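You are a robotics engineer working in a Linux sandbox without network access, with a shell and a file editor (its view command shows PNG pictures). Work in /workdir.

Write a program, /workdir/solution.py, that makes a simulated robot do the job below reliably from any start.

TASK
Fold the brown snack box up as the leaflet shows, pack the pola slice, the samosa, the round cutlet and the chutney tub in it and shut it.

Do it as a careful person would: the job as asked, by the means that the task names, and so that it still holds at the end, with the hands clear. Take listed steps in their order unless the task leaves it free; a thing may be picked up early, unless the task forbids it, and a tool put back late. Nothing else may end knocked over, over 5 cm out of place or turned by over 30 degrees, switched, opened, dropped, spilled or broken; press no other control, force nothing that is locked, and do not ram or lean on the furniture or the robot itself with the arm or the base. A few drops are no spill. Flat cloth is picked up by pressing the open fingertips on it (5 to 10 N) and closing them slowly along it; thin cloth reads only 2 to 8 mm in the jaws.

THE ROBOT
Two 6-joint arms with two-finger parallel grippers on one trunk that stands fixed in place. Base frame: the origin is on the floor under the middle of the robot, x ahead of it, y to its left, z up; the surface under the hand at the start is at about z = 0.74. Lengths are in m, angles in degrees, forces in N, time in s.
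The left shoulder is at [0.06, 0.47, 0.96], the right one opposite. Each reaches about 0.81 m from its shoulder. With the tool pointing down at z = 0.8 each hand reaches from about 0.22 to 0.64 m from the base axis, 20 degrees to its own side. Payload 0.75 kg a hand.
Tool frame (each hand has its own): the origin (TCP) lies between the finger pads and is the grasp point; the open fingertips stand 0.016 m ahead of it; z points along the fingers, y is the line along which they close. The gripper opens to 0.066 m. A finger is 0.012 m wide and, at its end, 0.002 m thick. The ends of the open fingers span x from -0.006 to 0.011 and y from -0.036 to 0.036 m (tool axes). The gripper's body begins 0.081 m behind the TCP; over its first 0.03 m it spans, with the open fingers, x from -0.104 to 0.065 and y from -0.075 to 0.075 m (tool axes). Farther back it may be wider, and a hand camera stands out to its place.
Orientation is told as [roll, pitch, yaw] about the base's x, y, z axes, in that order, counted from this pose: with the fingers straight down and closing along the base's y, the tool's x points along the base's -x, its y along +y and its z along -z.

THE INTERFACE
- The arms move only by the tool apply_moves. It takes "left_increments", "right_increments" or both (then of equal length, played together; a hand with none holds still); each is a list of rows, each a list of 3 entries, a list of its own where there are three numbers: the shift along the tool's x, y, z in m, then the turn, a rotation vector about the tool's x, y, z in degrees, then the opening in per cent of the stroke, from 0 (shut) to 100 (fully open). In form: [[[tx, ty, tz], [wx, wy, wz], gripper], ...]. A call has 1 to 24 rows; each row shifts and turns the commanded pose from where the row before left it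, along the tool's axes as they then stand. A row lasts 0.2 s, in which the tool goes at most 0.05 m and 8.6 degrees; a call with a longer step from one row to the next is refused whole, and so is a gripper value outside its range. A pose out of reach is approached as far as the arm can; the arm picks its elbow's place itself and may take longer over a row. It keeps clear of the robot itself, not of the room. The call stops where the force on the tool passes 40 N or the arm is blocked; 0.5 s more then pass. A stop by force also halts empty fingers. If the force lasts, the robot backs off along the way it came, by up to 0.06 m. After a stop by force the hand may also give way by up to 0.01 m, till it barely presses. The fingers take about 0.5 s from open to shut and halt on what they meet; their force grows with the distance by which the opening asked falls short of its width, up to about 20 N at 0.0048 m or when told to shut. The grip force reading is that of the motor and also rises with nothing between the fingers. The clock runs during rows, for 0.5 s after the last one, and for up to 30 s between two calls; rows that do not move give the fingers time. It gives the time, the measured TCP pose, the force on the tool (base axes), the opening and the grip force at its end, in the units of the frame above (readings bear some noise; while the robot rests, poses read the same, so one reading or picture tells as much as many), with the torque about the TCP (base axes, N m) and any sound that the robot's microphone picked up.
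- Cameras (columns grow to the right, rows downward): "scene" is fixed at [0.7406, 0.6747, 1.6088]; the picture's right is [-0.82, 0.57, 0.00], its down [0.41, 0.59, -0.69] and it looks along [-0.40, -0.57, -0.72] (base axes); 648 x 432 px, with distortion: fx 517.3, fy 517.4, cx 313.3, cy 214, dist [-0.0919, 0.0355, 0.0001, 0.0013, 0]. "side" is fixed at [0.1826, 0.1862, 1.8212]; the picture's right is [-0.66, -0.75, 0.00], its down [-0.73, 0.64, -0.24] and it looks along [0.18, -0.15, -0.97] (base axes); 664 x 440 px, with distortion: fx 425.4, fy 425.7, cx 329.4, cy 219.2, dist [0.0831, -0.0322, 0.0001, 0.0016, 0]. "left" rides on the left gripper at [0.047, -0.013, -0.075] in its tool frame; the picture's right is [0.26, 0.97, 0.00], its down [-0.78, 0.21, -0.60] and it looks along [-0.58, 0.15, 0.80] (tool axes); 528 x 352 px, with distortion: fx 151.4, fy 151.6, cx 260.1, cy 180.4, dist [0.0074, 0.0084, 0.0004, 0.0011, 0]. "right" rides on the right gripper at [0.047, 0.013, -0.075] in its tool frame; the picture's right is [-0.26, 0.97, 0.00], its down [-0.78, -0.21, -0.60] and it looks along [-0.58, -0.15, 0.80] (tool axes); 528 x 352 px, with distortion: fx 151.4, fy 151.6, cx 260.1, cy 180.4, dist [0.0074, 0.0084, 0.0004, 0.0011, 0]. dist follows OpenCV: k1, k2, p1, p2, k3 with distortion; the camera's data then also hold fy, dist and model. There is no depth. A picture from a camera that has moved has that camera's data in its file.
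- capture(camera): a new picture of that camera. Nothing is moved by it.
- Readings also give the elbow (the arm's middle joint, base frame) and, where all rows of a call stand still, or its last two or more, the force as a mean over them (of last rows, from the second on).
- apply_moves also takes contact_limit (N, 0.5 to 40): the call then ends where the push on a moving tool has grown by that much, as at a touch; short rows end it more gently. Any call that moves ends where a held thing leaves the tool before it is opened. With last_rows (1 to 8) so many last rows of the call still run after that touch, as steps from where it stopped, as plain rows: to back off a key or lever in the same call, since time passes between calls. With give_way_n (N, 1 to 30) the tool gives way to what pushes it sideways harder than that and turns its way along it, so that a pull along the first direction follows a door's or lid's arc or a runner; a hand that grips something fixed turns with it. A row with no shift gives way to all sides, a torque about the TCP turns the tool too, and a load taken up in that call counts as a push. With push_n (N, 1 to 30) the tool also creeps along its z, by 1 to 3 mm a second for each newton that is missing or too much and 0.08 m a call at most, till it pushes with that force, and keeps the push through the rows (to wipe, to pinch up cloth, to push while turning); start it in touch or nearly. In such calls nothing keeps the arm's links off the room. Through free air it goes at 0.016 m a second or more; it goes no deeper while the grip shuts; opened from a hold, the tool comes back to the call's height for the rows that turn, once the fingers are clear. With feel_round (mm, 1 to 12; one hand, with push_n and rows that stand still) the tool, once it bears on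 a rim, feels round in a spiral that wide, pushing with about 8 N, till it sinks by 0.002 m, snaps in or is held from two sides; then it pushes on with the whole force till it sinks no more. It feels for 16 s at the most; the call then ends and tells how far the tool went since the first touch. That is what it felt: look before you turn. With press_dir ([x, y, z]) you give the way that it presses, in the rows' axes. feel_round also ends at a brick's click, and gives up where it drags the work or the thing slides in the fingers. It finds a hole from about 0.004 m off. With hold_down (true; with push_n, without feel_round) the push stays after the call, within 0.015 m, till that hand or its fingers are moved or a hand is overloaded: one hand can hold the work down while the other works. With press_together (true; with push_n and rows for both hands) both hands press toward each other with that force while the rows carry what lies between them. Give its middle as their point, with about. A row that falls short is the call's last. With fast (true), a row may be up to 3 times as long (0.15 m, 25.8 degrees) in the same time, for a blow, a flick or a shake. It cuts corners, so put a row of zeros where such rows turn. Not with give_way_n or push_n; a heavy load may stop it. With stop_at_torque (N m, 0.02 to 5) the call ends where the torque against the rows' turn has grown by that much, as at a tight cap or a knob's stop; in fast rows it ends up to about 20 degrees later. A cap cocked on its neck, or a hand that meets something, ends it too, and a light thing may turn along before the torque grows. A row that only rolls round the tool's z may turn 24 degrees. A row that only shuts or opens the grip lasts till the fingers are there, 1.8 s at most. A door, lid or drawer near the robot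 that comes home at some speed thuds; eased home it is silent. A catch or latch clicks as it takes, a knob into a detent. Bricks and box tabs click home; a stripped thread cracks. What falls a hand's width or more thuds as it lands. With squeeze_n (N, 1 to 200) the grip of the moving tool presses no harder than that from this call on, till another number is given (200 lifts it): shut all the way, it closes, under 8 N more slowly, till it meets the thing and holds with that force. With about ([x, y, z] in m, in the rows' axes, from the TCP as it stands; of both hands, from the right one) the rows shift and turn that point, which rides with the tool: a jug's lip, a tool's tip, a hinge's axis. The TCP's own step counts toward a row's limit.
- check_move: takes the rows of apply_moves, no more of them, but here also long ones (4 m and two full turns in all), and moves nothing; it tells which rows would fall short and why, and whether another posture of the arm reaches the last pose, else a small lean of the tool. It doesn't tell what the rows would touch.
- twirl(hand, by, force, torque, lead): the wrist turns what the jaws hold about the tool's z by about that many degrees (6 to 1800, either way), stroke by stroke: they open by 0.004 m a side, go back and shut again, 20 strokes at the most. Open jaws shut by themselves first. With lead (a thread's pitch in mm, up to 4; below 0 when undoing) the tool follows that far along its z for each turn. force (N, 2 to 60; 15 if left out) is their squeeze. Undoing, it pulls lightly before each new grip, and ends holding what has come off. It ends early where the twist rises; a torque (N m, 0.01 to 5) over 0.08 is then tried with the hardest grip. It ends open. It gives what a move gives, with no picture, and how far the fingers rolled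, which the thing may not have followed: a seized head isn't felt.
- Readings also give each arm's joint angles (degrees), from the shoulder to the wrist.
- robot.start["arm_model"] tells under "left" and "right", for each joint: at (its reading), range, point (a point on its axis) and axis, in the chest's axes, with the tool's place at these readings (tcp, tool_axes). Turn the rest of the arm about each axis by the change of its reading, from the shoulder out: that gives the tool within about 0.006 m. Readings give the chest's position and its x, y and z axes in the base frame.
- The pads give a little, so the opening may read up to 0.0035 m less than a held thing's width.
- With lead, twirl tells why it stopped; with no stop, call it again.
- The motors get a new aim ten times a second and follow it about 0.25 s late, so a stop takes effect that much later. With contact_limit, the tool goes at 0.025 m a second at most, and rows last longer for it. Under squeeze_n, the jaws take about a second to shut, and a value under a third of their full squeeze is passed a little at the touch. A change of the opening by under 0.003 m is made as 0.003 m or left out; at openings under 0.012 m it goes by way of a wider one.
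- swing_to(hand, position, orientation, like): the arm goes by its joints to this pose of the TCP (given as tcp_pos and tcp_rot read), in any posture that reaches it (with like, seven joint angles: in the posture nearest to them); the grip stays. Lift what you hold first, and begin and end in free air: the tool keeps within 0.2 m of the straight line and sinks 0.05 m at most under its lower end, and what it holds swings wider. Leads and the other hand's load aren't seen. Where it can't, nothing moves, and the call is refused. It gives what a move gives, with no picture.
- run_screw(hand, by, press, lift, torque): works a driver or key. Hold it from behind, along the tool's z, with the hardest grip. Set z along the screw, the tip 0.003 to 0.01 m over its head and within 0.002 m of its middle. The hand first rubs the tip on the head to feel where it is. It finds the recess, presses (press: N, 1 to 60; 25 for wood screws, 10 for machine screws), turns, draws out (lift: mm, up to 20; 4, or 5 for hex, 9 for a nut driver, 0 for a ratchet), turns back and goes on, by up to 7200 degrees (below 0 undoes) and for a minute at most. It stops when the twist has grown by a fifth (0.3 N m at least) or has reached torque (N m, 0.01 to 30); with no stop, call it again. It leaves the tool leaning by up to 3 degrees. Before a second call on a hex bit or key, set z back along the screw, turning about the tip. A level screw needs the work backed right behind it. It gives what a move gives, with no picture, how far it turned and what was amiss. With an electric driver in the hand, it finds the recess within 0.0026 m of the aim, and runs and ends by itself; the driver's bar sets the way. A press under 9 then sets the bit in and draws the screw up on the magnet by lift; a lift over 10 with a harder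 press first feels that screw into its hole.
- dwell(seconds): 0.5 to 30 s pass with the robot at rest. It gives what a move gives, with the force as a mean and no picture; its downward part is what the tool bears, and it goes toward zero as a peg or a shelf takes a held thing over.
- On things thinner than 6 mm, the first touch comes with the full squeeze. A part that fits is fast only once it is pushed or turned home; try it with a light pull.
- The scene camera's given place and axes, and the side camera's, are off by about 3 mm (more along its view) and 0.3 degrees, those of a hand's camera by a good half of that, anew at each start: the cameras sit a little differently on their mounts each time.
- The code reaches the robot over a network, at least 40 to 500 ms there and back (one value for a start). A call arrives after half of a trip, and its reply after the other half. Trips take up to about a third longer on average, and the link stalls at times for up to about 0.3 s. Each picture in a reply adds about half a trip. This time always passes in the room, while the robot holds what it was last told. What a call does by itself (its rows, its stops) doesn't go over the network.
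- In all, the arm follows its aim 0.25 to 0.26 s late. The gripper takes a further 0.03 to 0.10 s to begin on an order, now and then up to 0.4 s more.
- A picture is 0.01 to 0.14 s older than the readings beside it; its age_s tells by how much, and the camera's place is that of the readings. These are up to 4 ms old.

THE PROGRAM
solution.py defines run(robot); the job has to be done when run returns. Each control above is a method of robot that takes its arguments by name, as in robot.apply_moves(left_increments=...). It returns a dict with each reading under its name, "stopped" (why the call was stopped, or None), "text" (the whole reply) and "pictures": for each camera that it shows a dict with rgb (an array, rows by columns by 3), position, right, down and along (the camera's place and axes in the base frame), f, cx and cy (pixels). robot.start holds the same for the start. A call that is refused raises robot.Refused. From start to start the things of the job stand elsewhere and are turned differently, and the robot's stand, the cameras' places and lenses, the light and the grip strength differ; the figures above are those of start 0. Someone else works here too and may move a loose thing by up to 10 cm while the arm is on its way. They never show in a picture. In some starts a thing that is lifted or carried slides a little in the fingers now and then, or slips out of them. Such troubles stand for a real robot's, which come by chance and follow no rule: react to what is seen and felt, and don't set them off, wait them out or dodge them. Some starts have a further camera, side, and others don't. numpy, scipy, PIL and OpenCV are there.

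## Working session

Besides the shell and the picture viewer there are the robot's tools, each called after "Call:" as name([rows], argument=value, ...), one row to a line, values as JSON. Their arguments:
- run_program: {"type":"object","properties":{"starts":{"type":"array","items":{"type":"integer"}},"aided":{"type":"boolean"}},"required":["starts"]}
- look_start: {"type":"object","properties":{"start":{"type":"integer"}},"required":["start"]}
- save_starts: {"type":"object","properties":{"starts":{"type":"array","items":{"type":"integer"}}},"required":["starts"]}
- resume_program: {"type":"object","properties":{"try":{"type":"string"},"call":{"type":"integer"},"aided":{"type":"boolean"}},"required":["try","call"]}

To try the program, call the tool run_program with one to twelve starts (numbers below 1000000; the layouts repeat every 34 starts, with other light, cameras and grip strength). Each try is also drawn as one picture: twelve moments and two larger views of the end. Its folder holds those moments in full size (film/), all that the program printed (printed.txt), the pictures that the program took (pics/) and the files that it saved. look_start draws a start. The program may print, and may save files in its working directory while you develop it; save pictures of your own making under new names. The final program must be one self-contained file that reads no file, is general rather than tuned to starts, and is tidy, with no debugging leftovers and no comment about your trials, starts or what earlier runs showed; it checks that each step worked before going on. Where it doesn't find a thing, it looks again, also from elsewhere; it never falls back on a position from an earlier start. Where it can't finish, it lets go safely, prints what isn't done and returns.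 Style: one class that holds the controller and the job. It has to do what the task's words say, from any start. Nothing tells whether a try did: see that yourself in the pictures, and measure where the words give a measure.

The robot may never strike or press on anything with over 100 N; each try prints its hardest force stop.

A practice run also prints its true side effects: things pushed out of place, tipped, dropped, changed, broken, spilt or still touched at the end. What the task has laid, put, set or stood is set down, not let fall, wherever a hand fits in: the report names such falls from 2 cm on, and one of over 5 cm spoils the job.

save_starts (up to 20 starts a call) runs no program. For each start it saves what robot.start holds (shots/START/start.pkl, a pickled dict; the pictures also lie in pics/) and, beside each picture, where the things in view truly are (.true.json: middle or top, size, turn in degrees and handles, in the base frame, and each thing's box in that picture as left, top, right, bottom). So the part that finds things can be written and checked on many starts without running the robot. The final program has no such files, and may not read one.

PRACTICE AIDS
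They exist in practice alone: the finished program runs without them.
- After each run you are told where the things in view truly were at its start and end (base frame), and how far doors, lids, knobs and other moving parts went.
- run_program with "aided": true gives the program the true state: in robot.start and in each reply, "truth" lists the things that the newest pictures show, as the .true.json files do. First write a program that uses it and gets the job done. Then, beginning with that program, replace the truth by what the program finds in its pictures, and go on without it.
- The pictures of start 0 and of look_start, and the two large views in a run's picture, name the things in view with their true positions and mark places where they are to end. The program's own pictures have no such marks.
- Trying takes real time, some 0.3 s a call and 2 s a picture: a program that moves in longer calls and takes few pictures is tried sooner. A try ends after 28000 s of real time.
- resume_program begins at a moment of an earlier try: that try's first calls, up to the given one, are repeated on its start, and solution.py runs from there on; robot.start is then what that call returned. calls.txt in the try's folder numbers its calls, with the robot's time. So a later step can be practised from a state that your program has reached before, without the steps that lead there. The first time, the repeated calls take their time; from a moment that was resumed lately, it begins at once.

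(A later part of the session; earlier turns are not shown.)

```bash
cd /workdir && cat src/a_geom.py src/b_vision.py
```

```text
import contextlib
import functools
from types import SimpleNamespace

import cv2
import numpy as np
from scipy.spatial import ConvexHull
from scipy.spatial.transform import Rotation

X, Y, Z = np.eye(3)
TABLE = 0.74            # height of the table top
CARD = 0.003            # thickness of the card
STROKE = 0.066          # widest opening of a gripper
DOWN = np.diag([-1.0, 1.0, -1.0])


# ---------------------------------------------------------------- geometry

def unit(v):
    v = np.asarray(v, float)
    return v / np.maximum(np.linalg.norm(v, axis=-1, keepdims=True), 1e-12)


def spin(vector):
    """Rotation matrix of a rotation vector in radians."""
    return Rotation.from_rotvec(vector).as_matrix()


def turn(axis, degrees):
    return spin(unit(axis) * np.radians(degrees))


def rotvec(matrix):
    return Rotation.from_matrix(matrix).as_rotvec()


def from_rpy(angles):
    return Rotation.from_euler('xyz', angles, degrees=True).as_matrix() @ DOWN


def _panels():
    """The blank's panels: parent, a point of the crease, the way out from it, outline (flat, mm)."""
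    def mirrored(half):
        return half + [(-x, y) for x, y in reversed(half)]

    table = {
        'base': (None, (0, 0), (0, 1), mirrored([(96.5, -101.5), (96.5, 101.5)])),
        'front': ('base', (0, -101.5), (0, -1), mirrored([(96.5, -149.5), (96.5, -101.5)])),
        'top': ('front', (0, -149.5), (0, -1), mirrored([(93.5, -156), (93.5, -149.5)])),
        'inner': ('top', (0, -156), (0, -1), mirrored([(90.5, -202.5), (93.5, -156)])),
        'back': ('base', (0, 101.5), (0, 1), mirrored([(96.5, 101.5), (96.5, 149.5)])),
        'lid': ('back', (0, 149.5), (0, 1), mirrored([(92, 149.5), (92, 343.5)])),
        'tuck': ('lid', (0, 343.5), (0, 1), mirrored([(85.5, 343.5), (75.5, 383.5)])),
    }
    for s, tag in ((-1, 'near'), (1, 'far')):
        for name, parent, crease, out, outline in (
                ('side', 'base', (96.5, 0), (1, 0), [(96.5, -98.5), (144, -98.5), (144, 98.5), (96.5, 98.5)]),
                ('front ear', tag + ' side', (120, -98.5), (0, -1),
                 [(99.5, -157.5), (133, -157.5), (142, -137), (142, -98.5), (99.5, -98.5)]),
                ('back ear', tag + ' side', (120, 98.5), (0, 1),
                 [(99.5, 98.5), (142, 98.5), (142, 135), (132, 154.5), (99.5, 154.5)]),
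                ('wing', 'lid', (92, 250), (1, 0),
                 [(92, 156.5), (101, 159.5), (110, 167), (121, 181), (131.5, 200), (131.5, 320.5), (92, 336.5)])):
            points = [(s * x, y) for x, y in outline][::s]
            table[f'{tag} {name}'] = (parent, (s * crease[0], crease[1]), (s * out[0], out[1]), points)

    def lift(points):
        points = np.array(points, float)
        return np.concatenate([points, np.zeros(points.shape[:-1] + (1,))], -1)

    return {name: dict(parent=parent, crease=lift(crease) / 1000, out=lift(out), axis=np.cross(lift(out), Z),
                       outline=lift(outline) / 1000)
            for name, (parent, crease, out, outline) in table.items()}


PANELS = _panels()
NAMES = list(PANELS)
CREASES = NAMES[1:]
BOX_SIZE = 6 + len(CREASES)


def _chain(name):
    return [] if name == 'base' else _chain(PANELS[name]['parent']) + [name]


MOVED_BY = np.array([[crease in _chain(name) for crease in CREASES] for name in NAMES])


def panel_frames(box):
    """Rotation and shift that take each panel from the flat blank to its place in the base frame."""
    frames = {'base': (box['R'], box['p'])}
    for name in CREASES:
        panel = PANELS[name]
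        R, t = frames[panel['parent']]
        fold = turn(panel['axis'], box[name])
        frames[name] = (R @ fold, t + R @ (panel['crease'] - fold @ panel['crease']))
    return frames


def flat_box(x, y, yaw):
    return dict({name: 0.0 for name in CREASES}, p=np.array([x, y, TABLE + CARD / 2]), R=turn(Z, yaw))


def moved_box(box, change):
    moved = dict(box, p=box['p'] + change[:3], R=spin(change[3:6]) @ box['R'])
    moved.update({name: box[name] + np.degrees(angle) for name, angle in zip(CREASES, change[6:])})
    return moved


def yaw_of(R):
    return np.degrees(np.arctan2(R[1, 0], R[0, 0]))


def _rim_samples(step=0.006):
    """Points along all panel edges and slots: panel, place, outward normal, panel joined there (or -1)."""
    rows = []

    def along(index, a, b, joined):
        length = np.linalg.norm(b - a)
        count = max(1, int(length / step))
        for t in (np.arange(count) + 0.5) / count:
            point = a + t * (b - a)
            normal = np.cross(unit(b - a), Z)
            rows.append((index, point, normal, joined(point + 0.001 * normal)))

    def neighbour(point):
        for index, name in enumerate(NAMES):
            if cv2.pointPolygonTest(PANELS[name]['outline'][:, :2].astype('f') * 1000,
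                                    tuple(point[:2] * 1000), False) > 0:
                return index
        return -1

    for index, name in enumerate(NAMES):
        outline = PANELS[name]['outline']
        for a, b in zip(outline, np.roll(outline, -1, 0)):
            along(index, a, b, neighbour)
    for s in (-1, 1):
        slot = np.array([[-18, -2.2, 0], [-18, 2.2, 0], [18, 2.2, 0], [18, -2.2, 0]]) / 1000 + [s * 0.053, -0.095, 0]
        for a, b in zip(slot, np.roll(slot, -1, 0)):
            along(0, a, b, lambda point: -2)
    index, point, normal, joined = (np.array(column) for column in zip(*rows))
    tab = (index == NAMES.index('inner')) & (normal[:, 1] < -0.9) & (abs(abs(point[:, 0]) - 0.0525) < 0.017)
    point[tab, 1] -= 0.003
    return index, point, normal, joined


RIM_PANEL, RIM_POINT, RIM_NORMAL, RIM_JOINED = _rim_samples()


def card_points(box):
    """Points along the edges of all panels and half way in from them, in the base frame."""
    points = []
    for name, (R, t) in panel_frames(box).items():
        rim = RIM_POINT[RIM_PANEL == NAMES.index(name)]
        points.append(np.r_[rim, (rim[::2] + rim.mean(0)) / 2] @ R.T + t)
    return np.concatenate(points)


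FINGER = np.array([(x, y, z) for xs, ys, z in (((-2, 8), (0, 2), 16), ((-15, 25), (5, 26), -40),
                                               ((-17, 31), (6, 29), -55), ((-10, 24), (7, 29), -66))
                   for x in xs for y in ys]) / 1000


def finger_points(side, opening):
    """Corners of one finger in the tool frame."""
    return (FINGER + [0, opening / 2, 0]) * [1, side, 1]


HAND = np.array([(x, y, z) for z in (-0.081, -0.111)
                 for x, y in ((-0.104, -0.03), (-0.104, 0.03), (0.065, -0.04), (0.065, 0.04),
                              (-0.02, -0.075), (-0.02, 0.075), (0.03, -0.075), (0.03, 0.075))])
FINGER_FACES = ConvexHull(FINGER).equations
HAND_FACES = ConvexHull(np.r_[HAND, HAND * [0.7, 1, 1] - 0.06 * Z]).equations


def hand_gap(pose, opening, points):
    """About how far the nearest of these points is from the fingers and the gripper's body."""
    local = (points - pose['p']) @ pose['R']
    folded = np.c_[local[:, 0], abs(local[:, 1]) - opening / 2, local[:, 2]]
    return min((where @ faces[:, :3].T + faces[:, 3]).max(1).min()
               for where, faces in ((folded, FINGER_FACES), (local, HAND_FACES)))


def crease_frame(box, name, along=0.0):
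    """A point on a crease, the ways out from it, along it and up from its parent, and its flap's length and angle."""
    panel = PANELS[name]
    R, t = panel_frames(box)[panel['parent']]
    return SimpleNamespace(hinge=t + R @ (panel['crease'] + along * panel['axis']), out=R @ panel['out'],
                           axis=R @ panel['axis'], up=R[:, 2], angle=box[name],
                           length=((panel['outline'] - panel['crease']) @ panel['out']).max())


def in_plane(crease, out, up, angle=0.0):
    """A point across a crease, turned about it with the flap."""
    return crease.hinge + turn(crease.axis, angle) @ (out * crease.out + up * crease.up)


def jaws_across(crease, tilt, flip, lean):
    """Tool axes with the jaws closing across a crease, tilted inward about it and leaning along it."""
    across = turn(crease.axis, tilt) @ crease.out
    along = turn(across, lean) @ turn(crease.axis, tilt) @ -crease.up
    return np.array([np.cross(flip * across, along), flip * across, along]).T


def curl_plan(length, angle, most, goal):
    """How far inside a crease one fingertip stands, and the flap's angle, tool's tilt and opening that curl it."""
    def edge(fold):
        return (length - 0.5j * CARD) * np.exp(1j * np.radians(fold))

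    inset = min(STROKE - 0.005 - edge(angle).real, length + 0.003)
    foot = -inset + 0.5j * CARD
    overlap, way = (edge(angle) - foot).imag + 0.002, []
    for fold in np.linspace(angle, goal, 2 + int((goal - angle) / 6)):
        span = edge(fold) - foot
        tilt = np.degrees(np.angle(span) - np.arcsin(min(overlap / abs(span), 1)))
        tilt = min(most, max(tilt, np.interp(fold, [min(angle, 55), 110], [-2, most])))
        jaw = np.exp(1j * np.radians(tilt))
        width = (span / jaw).real - 0.09 * (span / jaw).imag
        if fold - tilt > 85:
            face = np.exp(1j * np.radians(fold - 90))
            width = (CARD / 2 - (foot / face).real) / (jaw / face).real
            if way and ((span / jaw).real < 0.005 or abs(foot + width * jaw) < 0.012):
                break
        way.append((fold, tilt, width))
    return inset, np.array(way)


def tip_at(point, R, y=0.0):
    """The pose that puts the lowest part of the fingers' ends, at y in the tool frame, on a point."""
    return dict(p=point - R @ [0.003 + 0.005 * np.clip(-8 * R[2, 0], -1, 1), y, 0.016], R=R)


def pressing(pose, point, force):
    """The pose with the load that it takes to exert a force at a point."""
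    return dict(pose, load=np.r_[force, np.cross(point - pose['p'], force)])


# ---------------------------------------------------------------- pictures

def camera_pose(picture):
    u, _, v = np.linalg.svd(np.array([picture['right'], picture['down'], picture['along']], float))
    return np.array(picture['position'], float), u @ v


def make_view(picture, mount=None, opening=0.0, laden=False):
    """A picture with its camera and colour measures; mount is a hand camera's pose in the tool frame."""
    position, axes = camera_pose(picture)
    tool = None if mount is None else (position - axes.T @ mount[1] @ mount[0], axes.T @ mount[1])
    smooth = cv2.GaussianBlur(picture['rgb'].astype('f'), (0, 0), 0.7)
    red, green, blue = np.moveaxis(np.log(smooth + 10), -1, 0)
    view = dict(position=position, axes=axes,
                focus=np.array([picture['f'], picture.get('fy', picture['f'])]),
                centre=np.array([picture['cx'], picture['cy']]),
                dist=np.array(picture.get('dist', [0] * 5), float),
                rgb=smooth, tan=2 * green - red - blue, warm=red - blue, light=green,
                hidden=np.zeros(red.shape, 'f'), tool=tool)
    if tool is not None:
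        for side in (-1, 1):
            corners = tool[0] + finger_points(side, opening) @ tool[1].T
            between = np.concatenate([corners[:, None] * t + corners * (1 - t) for t in (0, 0.25, 0.5)])
            pixels, _ = project(view, between.reshape(-1, 3))
            cv2.fillConvexPoly(view['hidden'], cv2.convexHull(np.round(pixels).astype(np.int32)), 1)
        if laden:
            pixels, _ = project(view, tool[0] + np.c_[_ring(0.045), np.full(24, 0.005)] @ tool[1].T)
            cv2.fillConvexPoly(view['hidden'], cv2.convexHull(np.round(pixels).astype(np.int32)), 1)
        view['hidden'] = cv2.dilate(view['hidden'], np.ones((7, 7)))
    view['card'], view['brown'], view['known'] = materials(view)
    return view


def project(view, points):
    local = (points - view['position']) @ view['axes'].T
    depth = local[..., 2]
    x, y = np.moveaxis(local[..., :2] / np.maximum(depth, 1e-3)[..., None], -1, 0)
    k1, k2, p1, p2, k3 = view['dist']
    r2 = np.minimum(x * x + y * y, 1.3 * np.sum((view['centre'] / view['focus']) ** 2))
    scale = 1 + r2 * (k1 + r2 * (k2 + r2 * k3))
    near = np.clip(np.stack([x, y]), -2.5, 2.5)
    u = x * scale + 2 * p1 * near[0] * near[1] + p2 * (r2 + 2 * near[0] ** 2)
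    v = y * scale + p1 * (r2 + 2 * near[1] ** 2) + 2 * p2 * near[0] * near[1]
    return np.stack([u, v], -1) * view['focus'] + view['centre'], depth


def rays(view, pixels):
    camera = np.array([[view['focus'][0], 0, view['centre'][0]], [0, view['focus'][1], view['centre'][1]], [0, 0, 1]])
    flat = cv2.undistortPoints(np.asarray(pixels, float).reshape(-1, 1, 2), camera, view['dist'])[:, 0]
    return unit(np.c_[flat, np.ones(len(flat))] @ view['axes'])


def sample(image, pixels, outside=0.0):
    return cv2.remap(image, pixels[..., 0].astype('f'), pixels[..., 1].astype('f'), cv2.INTER_LINEAR,
                     borderMode=cv2.BORDER_CONSTANT, borderValue=outside)


def pivot(view):
    return view['position'] if view['tool'] is None else view['tool'][0]


def moved_view(view, about, motion):
    """The view with its camera, and the tool that carries it, turned about a point and shifted."""
    R = spin(motion[3:])
    moved = dict(view, position=about + R @ (view['position'] - about) + motion[:3], axes=view['axes'] @ R.T)
    if view['tool'] is not None:
        moved['tool'] = (about + R @ (view['tool'][0] - about) + motion[:3], R @ view['tool'][1])
    return moved


def panel_hits(frames, origin, directions):
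    """Distance along each ray to each panel, infinite where it misses."""
    hits = np.full((len(directions), len(NAMES)), np.inf)
    for index, name in enumerate(NAMES):
        R, t = frames[name]
        start, heading = (origin - t) @ R, directions @ R
        reach = -start[2] / np.where(abs(heading[:, 2]) < 1e-6, 1e-6, heading[:, 2])
        point = start[:2] + reach[:, None] * heading[:, :2]
        corner = PANELS[name]['outline'][:, :2]
        edge = np.roll(corner, -1, 0) - corner
        offset = point[:, None] - corner
        inside = (edge[:, 0] * offset[..., 1] - edge[:, 1] * offset[..., 0] >= 0).all(1) & (reach > 0)
        hits[inside, index] = reach[inside]
    return hits


def visible_rims(view, frames):
    """The card's edges that this camera can see, with their pixels, normals and what lies behind them."""
    R = np.array([frames[name][0] for name in NAMES])[RIM_PANEL]
    t = np.array([frames[name][1] for name in NAMES])[RIM_PANEL]
    middle = np.einsum('nij,nj->ni', R, RIM_POINT) + t
    outward, face = np.einsum('nij,nj->ni', R, RIM_NORMAL), R[:, :, 2]
    tangent = np.cross(face, outward)
    sight = middle - view['position']
    across = unit(np.cross(tangent, sight))
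    across *= np.where(np.sum(across * outward, 1) < 0, -1, 1)[:, None]
    lean = np.sum(across * face, 1)
    joined = RIM_JOINED >= 0
    point = middle + CARD / 2 * np.where(joined[:, None], across, np.sign(lean)[:, None] * face)
    pixel, depth = project(view, point)
    step = project(view, point + 1e-4 * tangent)[0] - pixel
    normal = unit(np.c_[step[:, 1], -step[:, 0]])
    normal *= np.sign(np.sum(normal * (project(view, point + 1e-4 * across)[0] - pixel), 1))[:, None]
< truncated lines 341-381 >
...d = ((sample(view['hidden'], grid, 1.0) > 0) | (sample(view['warm'], grid) < 0.3)).any(1)
    dip = (light[:, :-8] + light[:, 8:]) / 2 - light[:, 4:-4]
    depth = np.minimum(light[:, :-8], light[:, 8:]) - light[:, 4:-4]
    best = 1 + np.argmax(dip[:, 1:-1], 1)
    rows = np.arange(len(best))
    a, b, c = (dip[rows, best + i] for i in (-1, 0, 1))
    offset = (best - 5 + np.clip((a - c) / np.minimum(2 * (a - 2 * b + c), -1e-6), -0.7, 0.7)) * step[:, 0]
    return offset, np.clip(depth[rows, best] / 0.015 - 1, 0, 1) * ~blocked * (b < 0.15) * (reach <= 8)


def find_edges(view, rims, reach):
    """Offset of the nearest fitting edge along each rim's normal in pixels, and how clear it is."""
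    offsets = np.arange(-reach - 4, reach + 5)
    normal = rims['normal']
    tangent = normal[:, ::-1] * [1, -1]
    grid = rims['pixel'][:, None] + offsets[:, None] * normal[:, None]

    def profile(key, outside=0.0):
        return sum(sample(view[key], grid + t * tangent[:, None], outside) for t in (-1.5, 0, 1.5)) / 3

    def sides(values):
        count = 2 * reach + 1
        return (sum(values[:, i:i + count] for i in (1, 2, 3)) / 3, sum(values[:, i:i + count] for i in (5, 6, 7)) / 3)

    tan, warm, light, rgb = profile('tan'), profile('warm'), profile('light'), profile('rgb')
    (tan_in, tan_out), (warm_in, warm_out), (light_in, light_out) = sides(tan), sides(warm), sides(light)
    hidden_in, hidden_out = sides(profile('hidden', 1.0))
    free = (hidden_in + hidden_out == 0) & (warm_in > 0.3) & ((warm_out > 0.3) | (light_out > light_in))
    contrast = abs(light[:, 3:-5] - light[:, 5:-3])
    clear = np.where(rims['bare'][:, None], (tan_in - tan_out) / 0.1 * (1 + np.minimum(contrast, 0.3)),
                     np.minimum(contrast / 0.06, 2) * (tan_out > tan_in - 0.08)) * free
    clear = np.minimum(clear, 2.5)
    best = np.argmax(clear * (1 - 0.4 * (offsets[4:-4] / reach) ** 2), 1)
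    rows = np.arange(len(best))
    slope = np.linalg.norm(np.log(rgb[:, 2:] + 30) - np.log(rgb[:, :-2] + 30), axis=2)
    peak = best + 2 + np.argmax(slope[rows[:, None], best[:, None] + [2, 3, 4]], 1)
    a, b, c = (slope[rows, peak + i] for i in (-1, 0, 1))
    fine = np.clip((a - c) / np.minimum(2 * (a - 2 * b + c), -1e-6), -0.7, 0.7)
    edges = offsets[peak + 1] + fine, np.clip((clear[rows, best] - 0.5) / 0.5, 0, 1)
    return np.where(rims['crease'], find_creases(view, rims, reach), edges)


def fit_box(box, views, prior, reaches, unsure):
    """Fit the box and the cameras to the card's edges in the pictures, leaving out what unsure creases move.

    prior is the covariance of the box's pose, its creases and each camera's pose (m, rad). Returns the
    change of these numbers, their new covariance, and each panel's found and visible length of edge."""
    used = ~MOVED_BY[:, [CREASES.index(name) for name in unsure]].any(1)
    play = np.linalg.cholesky(prior + 1e-12 * np.eye(len(prior)))
    pivots = [pivot(view) for view in views]
    state, scaled = np.zeros(len(play)), np.zeros(len(play))
    for reach in reaches:
        fitted = moved_box(box, state)
        frames = panel_frames(fitted)
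        axes = np.array([frames[name][0] @ PANELS[name]['axis'] for name in CREASES])
        hinges = np.array([frames[name][0] @ PANELS[name]['crease'] + frames[name][1] for name in CREASES])
        rows, offsets, weights, counted, panels = [np.zeros((0, len(play)))], [[]], [[]], [[]], [np.zeros(0, int)]
        for i, view in enumerate(views):
            own = slice(BOX_SIZE + 6 * i, BOX_SIZE + 6 * i + 6)
            view = moved_view(view, pivots[i], state[own])
            rims = visible_rims(view, frames)
            if not len(rims['index']):
                continue
            offset, clear = find_edges(view, rims, reach)
            point, panel = rims['point'], RIM_PANEL[rims['index']]
            pull = np.stack([np.sum((project(view, point + 1e-4 * axis)[0] - rims['pixel']) * rims['normal'], 1)
                             for axis in (X, Y, Z)], 1) / 1e-4
            row = np.zeros((len(point), len(play)))
            row[:, :3], row[:, 3:6] = pull, np.cross(point - fitted['p'], pull)
            row[:, 6:BOX_SIZE] = np.sum(np.cross(axes, point[:, None] - hinges) * pull[:, None], 2) * MOVED_BY[panel]
            row[:, own] = -np.c_[pull, np.cross(point - pivots[i], pull)]
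            noise = np.hypot(0.5, 0.0004 * np.linalg.norm(pull, axis=1))
            rows.append(row / noise[:, None])
            offsets.append(offset / noise)
            weights.append(clear * used[panel] * rims['weight'] / 4)
            spot = rims['pixel'][:, None]
            open_view = (sample(view['known'], spot) > 0.9) & (sample(view['warm'], spot) > 0.25)
            counted.append(open_view[:, 0] * used[panel] * rims['weight'] / 4)
            panels.append(panel)
        rows, offsets, weights, counted, panels = map(np.concatenate, (rows, offsets, weights, counted, panels))
        rows, change = rows @ play, np.zeros(len(play))
        for width in np.geomspace(max(2.0, 1.2 * reach), max(1.5, 0.4 * reach), 5):
            trust = weights / (1 + ((offsets - rows @ change) / width) ** 2) ** 2
            normal = (rows.T * trust) @ rows + np.eye(len(play))
            change = np.linalg.solve(normal, (rows.T * trust) @ offsets - scaled)
        scaled += change
        state = play @ scaled
    found = np.minimum(weights, counted) * (abs(offsets - rows @ change) < 2.5)
    support = {name: (4 * found[panels == i].sum(), 4 * counted[panels == i].sum()) for i, name in enumerate(NAMES)}
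    return state, play @ np.linalg.solve(normal, play.T), support


def fold_score(views, box, name):
    """How well the edges of the panels that a crease moves lie on edges in the pictures.

    The lid may hide any panel, so with it all edges count, and its face has to lie on card."""
    frames, score = panel_frames(box), 0.0
    R, t = frames['lid']
    face = np.array([(x, y, 0) for x in np.linspace(-0.08, 0.08, 9) for y in np.linspace(0.16, 0.335, 10)]) @ R.T + t
    for view in views:
        rims = visible_rims(view, frames)
        own = (MOVED_BY[RIM_PANEL[rims['index']], CREASES.index(name)] | (name == 'back')) & ~rims['crease']
        if own.any():
            rims = {key: value[own] for key, value in rims.items()}
            offset, clear = find_edges(view, rims, 4)
            shown = sample(view['known'], rims['pixel'][:, None])[:, 0] > 0.9
            score += np.sum(rims['weight'] * (clear / (1 + (offset / 2.5) ** 2) - 0.25 * shown))
        if name == 'back':
            pixels, depth = project(view, face)
            score -= np.sum(sample(view['known'] - view['card'], pixels[None]) * (depth > 0.02))
    return score


def ground_pixels(view, low, high, z, step):
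    """Pixels of a level grid of points between two corners; rows run along y and columns along x."""
    x, y = (np.arange(a, b, step) for a, b in zip(low, high))
    pixels, depth = project(view, np.stack(np.broadcast_arrays(x[None, :], y[:, None], z), -1))
    return np.where(depth[..., None] > 0.02, pixels, -10)


def against_wood(view):
    """By how much each pixel is redder, yellower and lighter than the table's wood in the same picture."""
    red = (view['warm'] - view['tan']) / 2
    colours = np.array([red, view['warm'] - red, view['light']])
    wood = (red > 0.25) & (colours[1] > 0.15) & (view['tan'] < 0) & (view['hidden'] == 0)
    return colours - (np.median(colours[:, wood], 1) if wood.sum() > 2000 else np.array([0.36, 0.31, 4.4]))[:, None, None]


def materials(view):
    """Masks of the pixels that show card, that show card or wood, and that show anything but the dark robot."""
    red, yellow, light = against_wood(view)
    known = (view['hidden'] == 0) & ((light > -0.25) | (view['warm'] > 0.45))
    brown = known & (view['warm'] > 0.27) & (yellow < 0.16)
    return [mask.astype('f') for mask in (brown & (yellow - red > 0.08), brown, known)]


def search_box(views, box, low, high, yaws, step=0.004):
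    """The box moved to the place between two corners, and the turn, at which its outline best covers the card seen."""
    half = int(0.5 / step)
    low, high = np.array(low[:2]) - half * step, np.array(high[:2]) + (half + 1) * step
    middle, found = np.r_[(low + high) / 2, TABLE + CARD / 2], []
    signs = [sample(2 * view['card'] - view['known'], ground_pixels(view, low, high, TABLE, step)) for view in views]
    for yaw in yaws:
        frames, scores = panel_frames(dict(box, p=middle, R=turn(Z, yaw))), 0
        for view, sign in zip(views, signs):
            inside = np.zeros((2 * half + 1,) * 2, 'u1')
            for name, (R, t) in frames.items():
                sight = PANELS[name]['outline'] @ R.T + t - view['position']
                shadow = view['position'] + sight * (TABLE - view['position'][2]) / np.minimum(sight[:, 2:], -0.03)
                cv2.fillConvexPoly(inside, np.round((shadow - middle)[:, :2] / step + half).astype(np.int32), 1)
            around = cv2.dilate(inside, np.ones((int(0.06 / step),) * 2))
            scores = scores + cv2.matchTemplate(sign, 2 * inside.astype('f') - around, cv2.TM_CCORR)
        found.append(cv2.minMaxLoc(scores)[1::2] + (yaw,))
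    _, cell, yaw = max(found)
    return dict(box, p=np.r_[low + (np.array(cell) + half) * step, middle[2]], R=turn(Z, yaw))


def map_table(views, box, step=0.005):
    """The x of the table's near edge, and a function that tells how far points are from other things on the table."""
    def shown(masks):
        cells = np.max([sample(cv2.erode(mask, np.ones((3, 3))), ground_pixels(view, low, high, TABLE, step))
                        for view, mask in zip(views, masks)], 0) > 0.5
        return cv2.morphologyEx(cells.astype('u1'), cv2.MORPH_OPEN, np.ones((7, 7)))

    low, high = np.array([0.1, -0.5]), np.array([0.9, 0.9])
    bare = shown([view['brown'] for view in views])
    wood = shown([view['brown'] * (against_wood(view)[0] > -0.12) for view in views])
    _, parts = cv2.connectedComponents(cv2.morphologyEx(bare, cv2.MORPH_CLOSE, np.ones((2, 2))), connectivity=4)
    column, row = ((box['p'][:2] - low) / step).astype(int)
    bare = parts == parts[row, column]
    edge = int(np.percentile(wood[wood.any(1)].argmax(1), 17))
    bare[:, :edge + 4] = True
    room = cv2.distanceTransform(bare.astype('u1'), cv2.DIST_L2, 5) * step
    return low[0] + (edge - 1) * step, lambda points: sample(room, (points[..., :2] - low) / step)


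def _ring(radius, count=24, start=0, span=360, centre=(0, 0)):
    angles = np.radians(start + np.linspace(0, span, count, endpoint=span < 360))
    return np.c_[np.cos(angles), np.sin(angles)] * radius + centre


def _food(colour, height, period, outline, grips):
    """A thing to pack: outline in mm, the turn after which it repeats, grips as (jaw direction, x, y, width)."""
    return SimpleNamespace(colour=colour, height=height / 1000, period=period, outline=np.array(outline) / 1000,
                           grips=[(way, np.array([x, y, 0]) / 1000, width / 1000) for way, x, y, width in grips])


FOODS = {
    'pola slice': _food('yellow', 22, 360, np.r_[_ring(1.5, 3, -70, 140, (47, 0)), _ring(78, 5, 162.5, 35, (51, 0))],
                        [(way, -3, 0, 38) for way in (90, 98, 82)]),
    'samosa': _food('yellow', 19, 120,
                    np.concatenate([_ring(6, 5, a - 60, 120, _ring(21.5, 3)[a // 120]) for a in (0, 120, 240)]),
                    [(a, *_ring(5.3, 3)[a // 120], 45) for a in (0, 120, 240)]),
    'round cutlet': _food('red', 19, 1, _ring(24.5), [(a, 0, 0, 50) for a in range(0, 180, 15)]),
    'chutney tub': _food('green', 23, 1, _ring(23.5), [(a, 0, 0, 47) for a in range(0, 180, 15)]),
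}
BOARD = TABLE + 0.01


def food_colour(view, food):
    """How much each pixel looks like this food, from 0 to 1; pale glare counts where it adjoins the full colour."""
    def likeness(glare):
        ramps = dict(yellow=[(yellow + glare - 0.1) / 0.1, (red + 0.3) / 0.06, (view['tan'] - 0.02) / 0.08],
                     red=[(red - 0.04) / 0.07, (0.3 - yellow) / 0.08],
                     green=[(-0.33 - red) / 0.1, (yellow + 0.08) / 0.1])[food.colour]
        return np.prod(np.clip(ramps, 0, 1), 0).astype('f') * (view['hidden'] == 0)

    red, yellow, light = against_wood(view)
    full, pale = likeness(0), likeness(0.5 * np.maximum(light - 0.35, 0))
    _, parts = cv2.connectedComponents((pale > 0.5).astype('u1'), connectivity=4)
    return np.where(np.isin(parts, parts[cv2.erode(full, np.ones((3, 3))) > 0.9]), pale, full)


def food_cover(view, name, p, yaw):
    """The share of a food's top that shows its colour, if it lies there."""
    food = FOODS[name]
    points = np.concatenate([p[:2] + share * (food_outline(name, p, yaw) - p[:2]) for share in (0.2, 0.5, 0.8)])
    pixels = project(view, np.c_[points, np.full(len(points), p[2] + 0.9 * food.height)])[0][None]
    return sample(food_colour(view, food), pixels).mean()


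def match_food(view, food, low, high, floor, step):
    """The best match of a food's outline between two corners: its score, place and turn."""
    half = int(0.07 / step)
    low, high = np.array(low[:2]) - half * step, np.array(high[:2]) + (half + 1) * step
    colour = sample(food_colour(view, food), ground_pixels(view, low, high, floor + 0.9 * food.height, step))

    def best(food, colour):
        found = []
        for yaw in range(0, food.period, 3 if step < 0.002 else 8):
            corners = (food.outline @ turn(Z, yaw)[:2, :2].T / step + half) * 16
            inside = cv2.fillConvexPoly(np.zeros((2 * half + 1,) * 2, 'u1'), corners.astype(np.int32), 1, shift=4)
            ring = (inside == 0) & (cv2.distanceTransform(1 - inside, cv2.DIST_L2, 5) < 0.016 / step)
            scores = cv2.matchTemplate(colour, ((inside - 0.6 * ring) / inside.sum()).astype('f'), cv2.TM_CCORR)
            found.append(cv2.minMaxLoc(scores)[1::2] + (yaw,))
        return max(found)

    for _ in range(3):
        score, (column, row), yaw = best(food, colour)
        around = np.pad(colour, half // 3)[row:row + 2 * (half + half // 3), column:column + 2 * (half + half // 3)]
        if all(best(rival, around)[0] < score for rival in FOODS.values()
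               if rival.colour == food.colour and rival is not food):
            return SimpleNamespace(score=score, p=np.r_[low + (np.array([column, row]) + half) * step, floor], yaw=yaw)
        cv2.circle(colour, (column + half, row + half), int(0.04 / step), 0, -1)
    return SimpleNamespace(score=0.0, p=np.r_[low, floor], yaw=0)


def food_outline(name, p, yaw):
    return p[:2] + FOODS[name].outline @ turn(Z, yaw)[:2, :2].T


def gap(outline, points):
    """The least distance of points from an outline, negative inside it."""
    return min((-cv2.pointPolygonTest(outline.astype('f') * 1000, tuple(point[:2] * 1000), True) / 1000
                for point in points), default=1.0)
```

```bash
cd /workdir && sed -n 100,150p src/b_vision.py; echo ------; cat src/c_arm.py
```

```text
    pixel, depth = project(view, point)
    step = project(view, point + 1e-4 * tangent)[0] - pixel
    normal = unit(np.c_[step[:, 1], -step[:, 0]])
    normal *= np.sign(np.sum(normal * (project(view, point + 1e-4 * across)[0] - pixel), 1))[:, None]
    height, width = view['tan'].shape
    distance = np.linalg.norm(sight, axis=1)
    seen = (depth > 0.02) & (pixel > 3).all(1) & (pixel < [width - 4, height - 4]).all(1)
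    everyone = np.arange(len(point))
    front = panel_hits(frames, view['position'], unit(point - view['position']))
    front[everyone, RIM_PANEL] = np.inf
    front[everyone[joined], RIM_JOINED[joined]] = np.inf
    seen &= front.min(1) > distance - 0.004
    margin = np.maximum(0.001, distance / view['focus'][0])[:, None]
    behind = panel_hits(frames, view['position'], unit(point + margin * across - view['position']))
    behind[everyone, RIM_PANEL] = np.inf
    bare = ~np.isfinite(behind.min(1))
    over = ~bare & (abs(np.sum(unit(sight) * np.array([frames[n][0][:, 2] for n in NAMES])[behind.argmin(1)], 1))
                    * (behind.min(1) - distance).clip(0, 1) > 0.008)
    other = np.array([frames[name][0][:, 2] for name in NAMES])[np.maximum(RIM_JOINED, 0)]
    facing = np.sum(face * unit(sight), 1)
    skyline = facing * np.sum(other * sight, 1) < 0
    close = distance < 0.0016 * view['focus'][0]
    edge = np.where(joined, skyline & (RIM_JOINED > RIM_PANEL), (RIM_JOINED == -1) | (close & (abs(lean) < 0.7)))
    edge &= seen & (bare | over)
    level = joined & seen & (RIM_JOINED > RIM_PANEL) & (np.sum(face * other, 1) > 0.97) & (facing < -0.25) & close
    point = np.where(level[:, None], middle + CARD / 2 * face, point)
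    keep = np.flatnonzero(edge | level)
    pixel = project(view, point[keep])[0]
    scale = np.sum((project(view, (point + 1e-4 * outward)[keep])[0] - pixel) * normal[keep], 1) / 0.1
    spacing = 0.006 * np.linalg.norm(step, axis=1) / 1e-4
    weight = np.clip(spacing / 4, 0.15, 1.5) * np.where(level, 0.4, np.where(bare, 1, 0.6))
    return dict(index=keep, point=point[keep], pixel=pixel, normal=normal[keep], bare=bare[keep],
                crease=level[keep], scale=abs(scale), weight=weight[keep])


def find_creases(view, rims, reach):
    """Offset of the dark line of each flat crease along its normal in pixels, and how clear it is."""
    step = np.maximum(rims['scale'], 0.7)[:, None]
    offsets = np.arange(-10, 11)
    normal = rims['normal']
    tangent = normal[:, ::-1] * [1, -1] * step
    grid = rims['pixel'][:, None] + (offsets * step)[..., None] * normal[:, None]
    light = sum(sample(view['light'], grid + t * tangent[:, None]) for t in (-3, -1.5, 0, 1.5, 3)) / 5
    light = (light[:, :-2] + light[:, 1:-1] + light[:, 2:]) / 3
    blocked = ((sample(view['hidden'], grid, 1.0) > 0) | (sample(view['warm'], grid) < 0.3)).any(1)
    dip = (light[:, :-8] + light[:, 8:]) / 2 - light[:, 4:-4]
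    depth = np.minimum(light[:, :-8], light[:, 8:]) - light[:, 4:-4]
    best = 1 + np.argmax(dip[:, 1:-1], 1)
    rows = np.arange(len(best))
    a, b, c = (dip[rows, best + i] for i in (-1, 0, 1))
    offset = (best - 5 + np.clip((a - c) / np.minimum(2 * (a - 2 * b + c), -1e-6), -0.7, 0.7)) * step[:, 0]
------
# ---------------------------------------------------------------- arms

HANDS = ('left', 'right')
JOINTS = [0, 1, 3, 4, 5, 6]
STIFFNESS = np.array([60.0, 280, 220, 42, 100, 10])             # N m per radian
LAG = np.radians([0.22, 0.72, 0.45, 0.2, 0.2, 0.36])            # by which friction keeps a joint behind
PLATFORM = (0.195, 0.88)                                        # front edge and top of the robot's stand
ARM_DOUBT = np.r_[[0.02, 0.02, 0.02, 0.04, 0.04, 0.04], [0.004] * 3, [0.012] * 3, [0.0018] * 3, [0.003] * 3]


def make_arm(start, hand):
    """An arm's model, and its state: what was commanded, aimed at and read."""
    model, chest = start['arm_model'][hand], np.array(start['chest position'])
    u, _, v = np.linalg.svd(np.array(model['tool_axes']).T)
    position, R = np.array(start[hand + '_tcp_pos']), from_rpy(start[hand + '_tcp_rot'])
    camera, axes = camera_pose(start['pictures'][hand])
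    return SimpleNamespace(
        at=np.radians(model['at'])[JOINTS], limits=np.radians(model['range'])[JOINTS],
        points=np.array(model['point'])[JOINTS] + chest, axes=unit(np.array(model['axis'])[JOINTS]),
        tcp=np.array(model['tcp']) + chest, R=u @ v, mount=(R.T @ (camera - position), axes @ R),
        error=np.zeros(len(ARM_DOUBT)), command=(position, R), q=np.radians(start[hand + '_joint angles'])[JOINTS],
        aim=None, adrift=True, heading=np.zeros(6), trim=np.zeros(6), load=np.zeros(6), opening=STROKE,
        laden=False)


def forward(arm, q):
    """Tool position and rotation, Jacobian and joint places of the arm as its motors tell it."""
    R, t, axes, points = np.eye(3), np.zeros(3), [], []
    for axis, point, step in zip(arm.axes, arm.points, spin(arm.axes * (q - arm.at)[:, None])):
        axes.append(R @ axis)
        points.append(R @ point + t)
        R, t = R @ step, t + R @ (point - step @ point)
    p, axes, points = R @ arm.tcp + t, np.array(axes), np.array(points)
    return p, R @ arm.R, np.vstack([np.cross(axes, p - points).T, axes.T]), points


def inverse(arm, p, R, q):
    """Joint angles near q for a pose as the motors tell it, and by how much they miss it."""
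    for _ in range(40):
        here, facing, J, _ = forward(arm, q)
        miss = np.r_[p - here, 0.2 * rotvec(R @ facing.T)]
        if np.linalg.norm(miss) < 2e-5:
            break
        J[3:] *= 0.2
        step = J.T @ np.linalg.solve(J @ J.T + 1e-5 * np.eye(6), miss)
        q = np.clip(q + step * min(1, 0.4 / abs(step).max()), *arm.limits.T)
    return q, np.linalg.norm(miss)


def true_pose(arm, q):
    """Where the tool really is at these joint readings."""
    p, R, _, _ = forward(arm, q + arm.error[:6])
    lean = spin(arm.error[9:12])
    return arm.points[1] + arm.error[6:9] + lean @ (p - arm.points[1]), lean @ R


def joints_for(arm, p, R, q):
    """The joint readings near q at which the tool really is at this pose, and by how much they miss it."""
    lean = spin(arm.error[9:12])
    q, miss = inverse(arm, arm.points[1] + lean.T @ (p - arm.points[1] - arm.error[6:9]), lean.T @ R, q + arm.error[:6])
    return q - arm.error[:6], miss


def allowed(arm, q, p, R, bend):
    """Whether the joints are in range, elbow and wrist are bent, and the hand is clear of stand and table."""
    margin = np.degrees(np.minimum(q - arm.limits[:, 0], arm.limits[:, 1] - q))
    hand = p + HAND @ R.T
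    return (margin.min() > 5 and np.degrees(q[2]) > bend and abs(q[3]) < 2 and np.degrees(q[4]) > 9
            and hand[:, 2].min() > TABLE + 0.02 and not ((hand[:, 0] < PLATFORM[0]) & (hand[:, 2] < PLATFORM[1])).any())


def posture(arm, p, R, bend=22):
    """Joint readings for a pose with the elbow up, or None where it is out of reach or meets the robot."""
    wrist = p - 0.2 * R[:, 2] - arm.points[1]
    seed = np.array([arm.axes[0, 2] * np.arctan2(wrist[1], wrist[0]), 0.5, 1.2, 0, 1.5, 0])
    _, facing, J, _ = forward(arm, seed)
    seed[5] = np.arctan2(np.cross(facing[:, 1], R[:, 1]) @ J[3:, 5], facing[:, 1] @ R[:, 1])
    q, miss = joints_for(arm, p, R, seed)
    return q if miss < 0.001 and allowed(arm, q, p, R, bend) else None


def track(arm, poses, bend=22):
    """Joint readings along straight lines through poses, or None where the arm cannot follow them."""
    joints = [posture(arm, poses[0]['p'], poses[0]['R'], bend)]
    if joints[0] is None:
        return None
    for first, second in zip(poses, poses[1:]):
        shift, twist = second['p'] - first['p'], rotvec(second['R'] @ first['R'].T)
        count = int(max(np.linalg.norm(shift) / 0.05, np.linalg.norm(twist) / 0.16)) + 1
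        for t in np.arange(1, count + 1) / count:
            p, R = first['p'] + t * shift, spin(t * twist) @ first['R']
            q, miss = joints_for(arm, p, R, joints[-1])
            if miss > 0.001 or abs(q - joints[-1]).max() > 0.7 or not allowed(arm, q, p, R, bend):
                return None
            joints.append(q)
    return np.array(joints)


def give(arm, q, load):
    """How far the joints yield to their own weight and to a force and torque that the tool exerts."""
    _, R, J, points = forward(arm, q)
    centres = np.array([(points[1] + points[2]) / 2, (points[2] + points[3]) / 2, points[4],
                        points[4] + R @ [-0.02, 0, 0.11]])
    weights = np.outer([0.45, 0.4, 0.25, 0.42], -9.8 * Z)
    sag = [np.cross(centres[first:] - points[j], weights[first:]).sum(0) @ J[3:, j]
           for j, first in enumerate((0, 0, 1, 2, 3, 3))]
    return (sag - J.T @ load) / STIFFNESS


def cross_matrix(v):
    return np.cross(np.eye(3), v)
```

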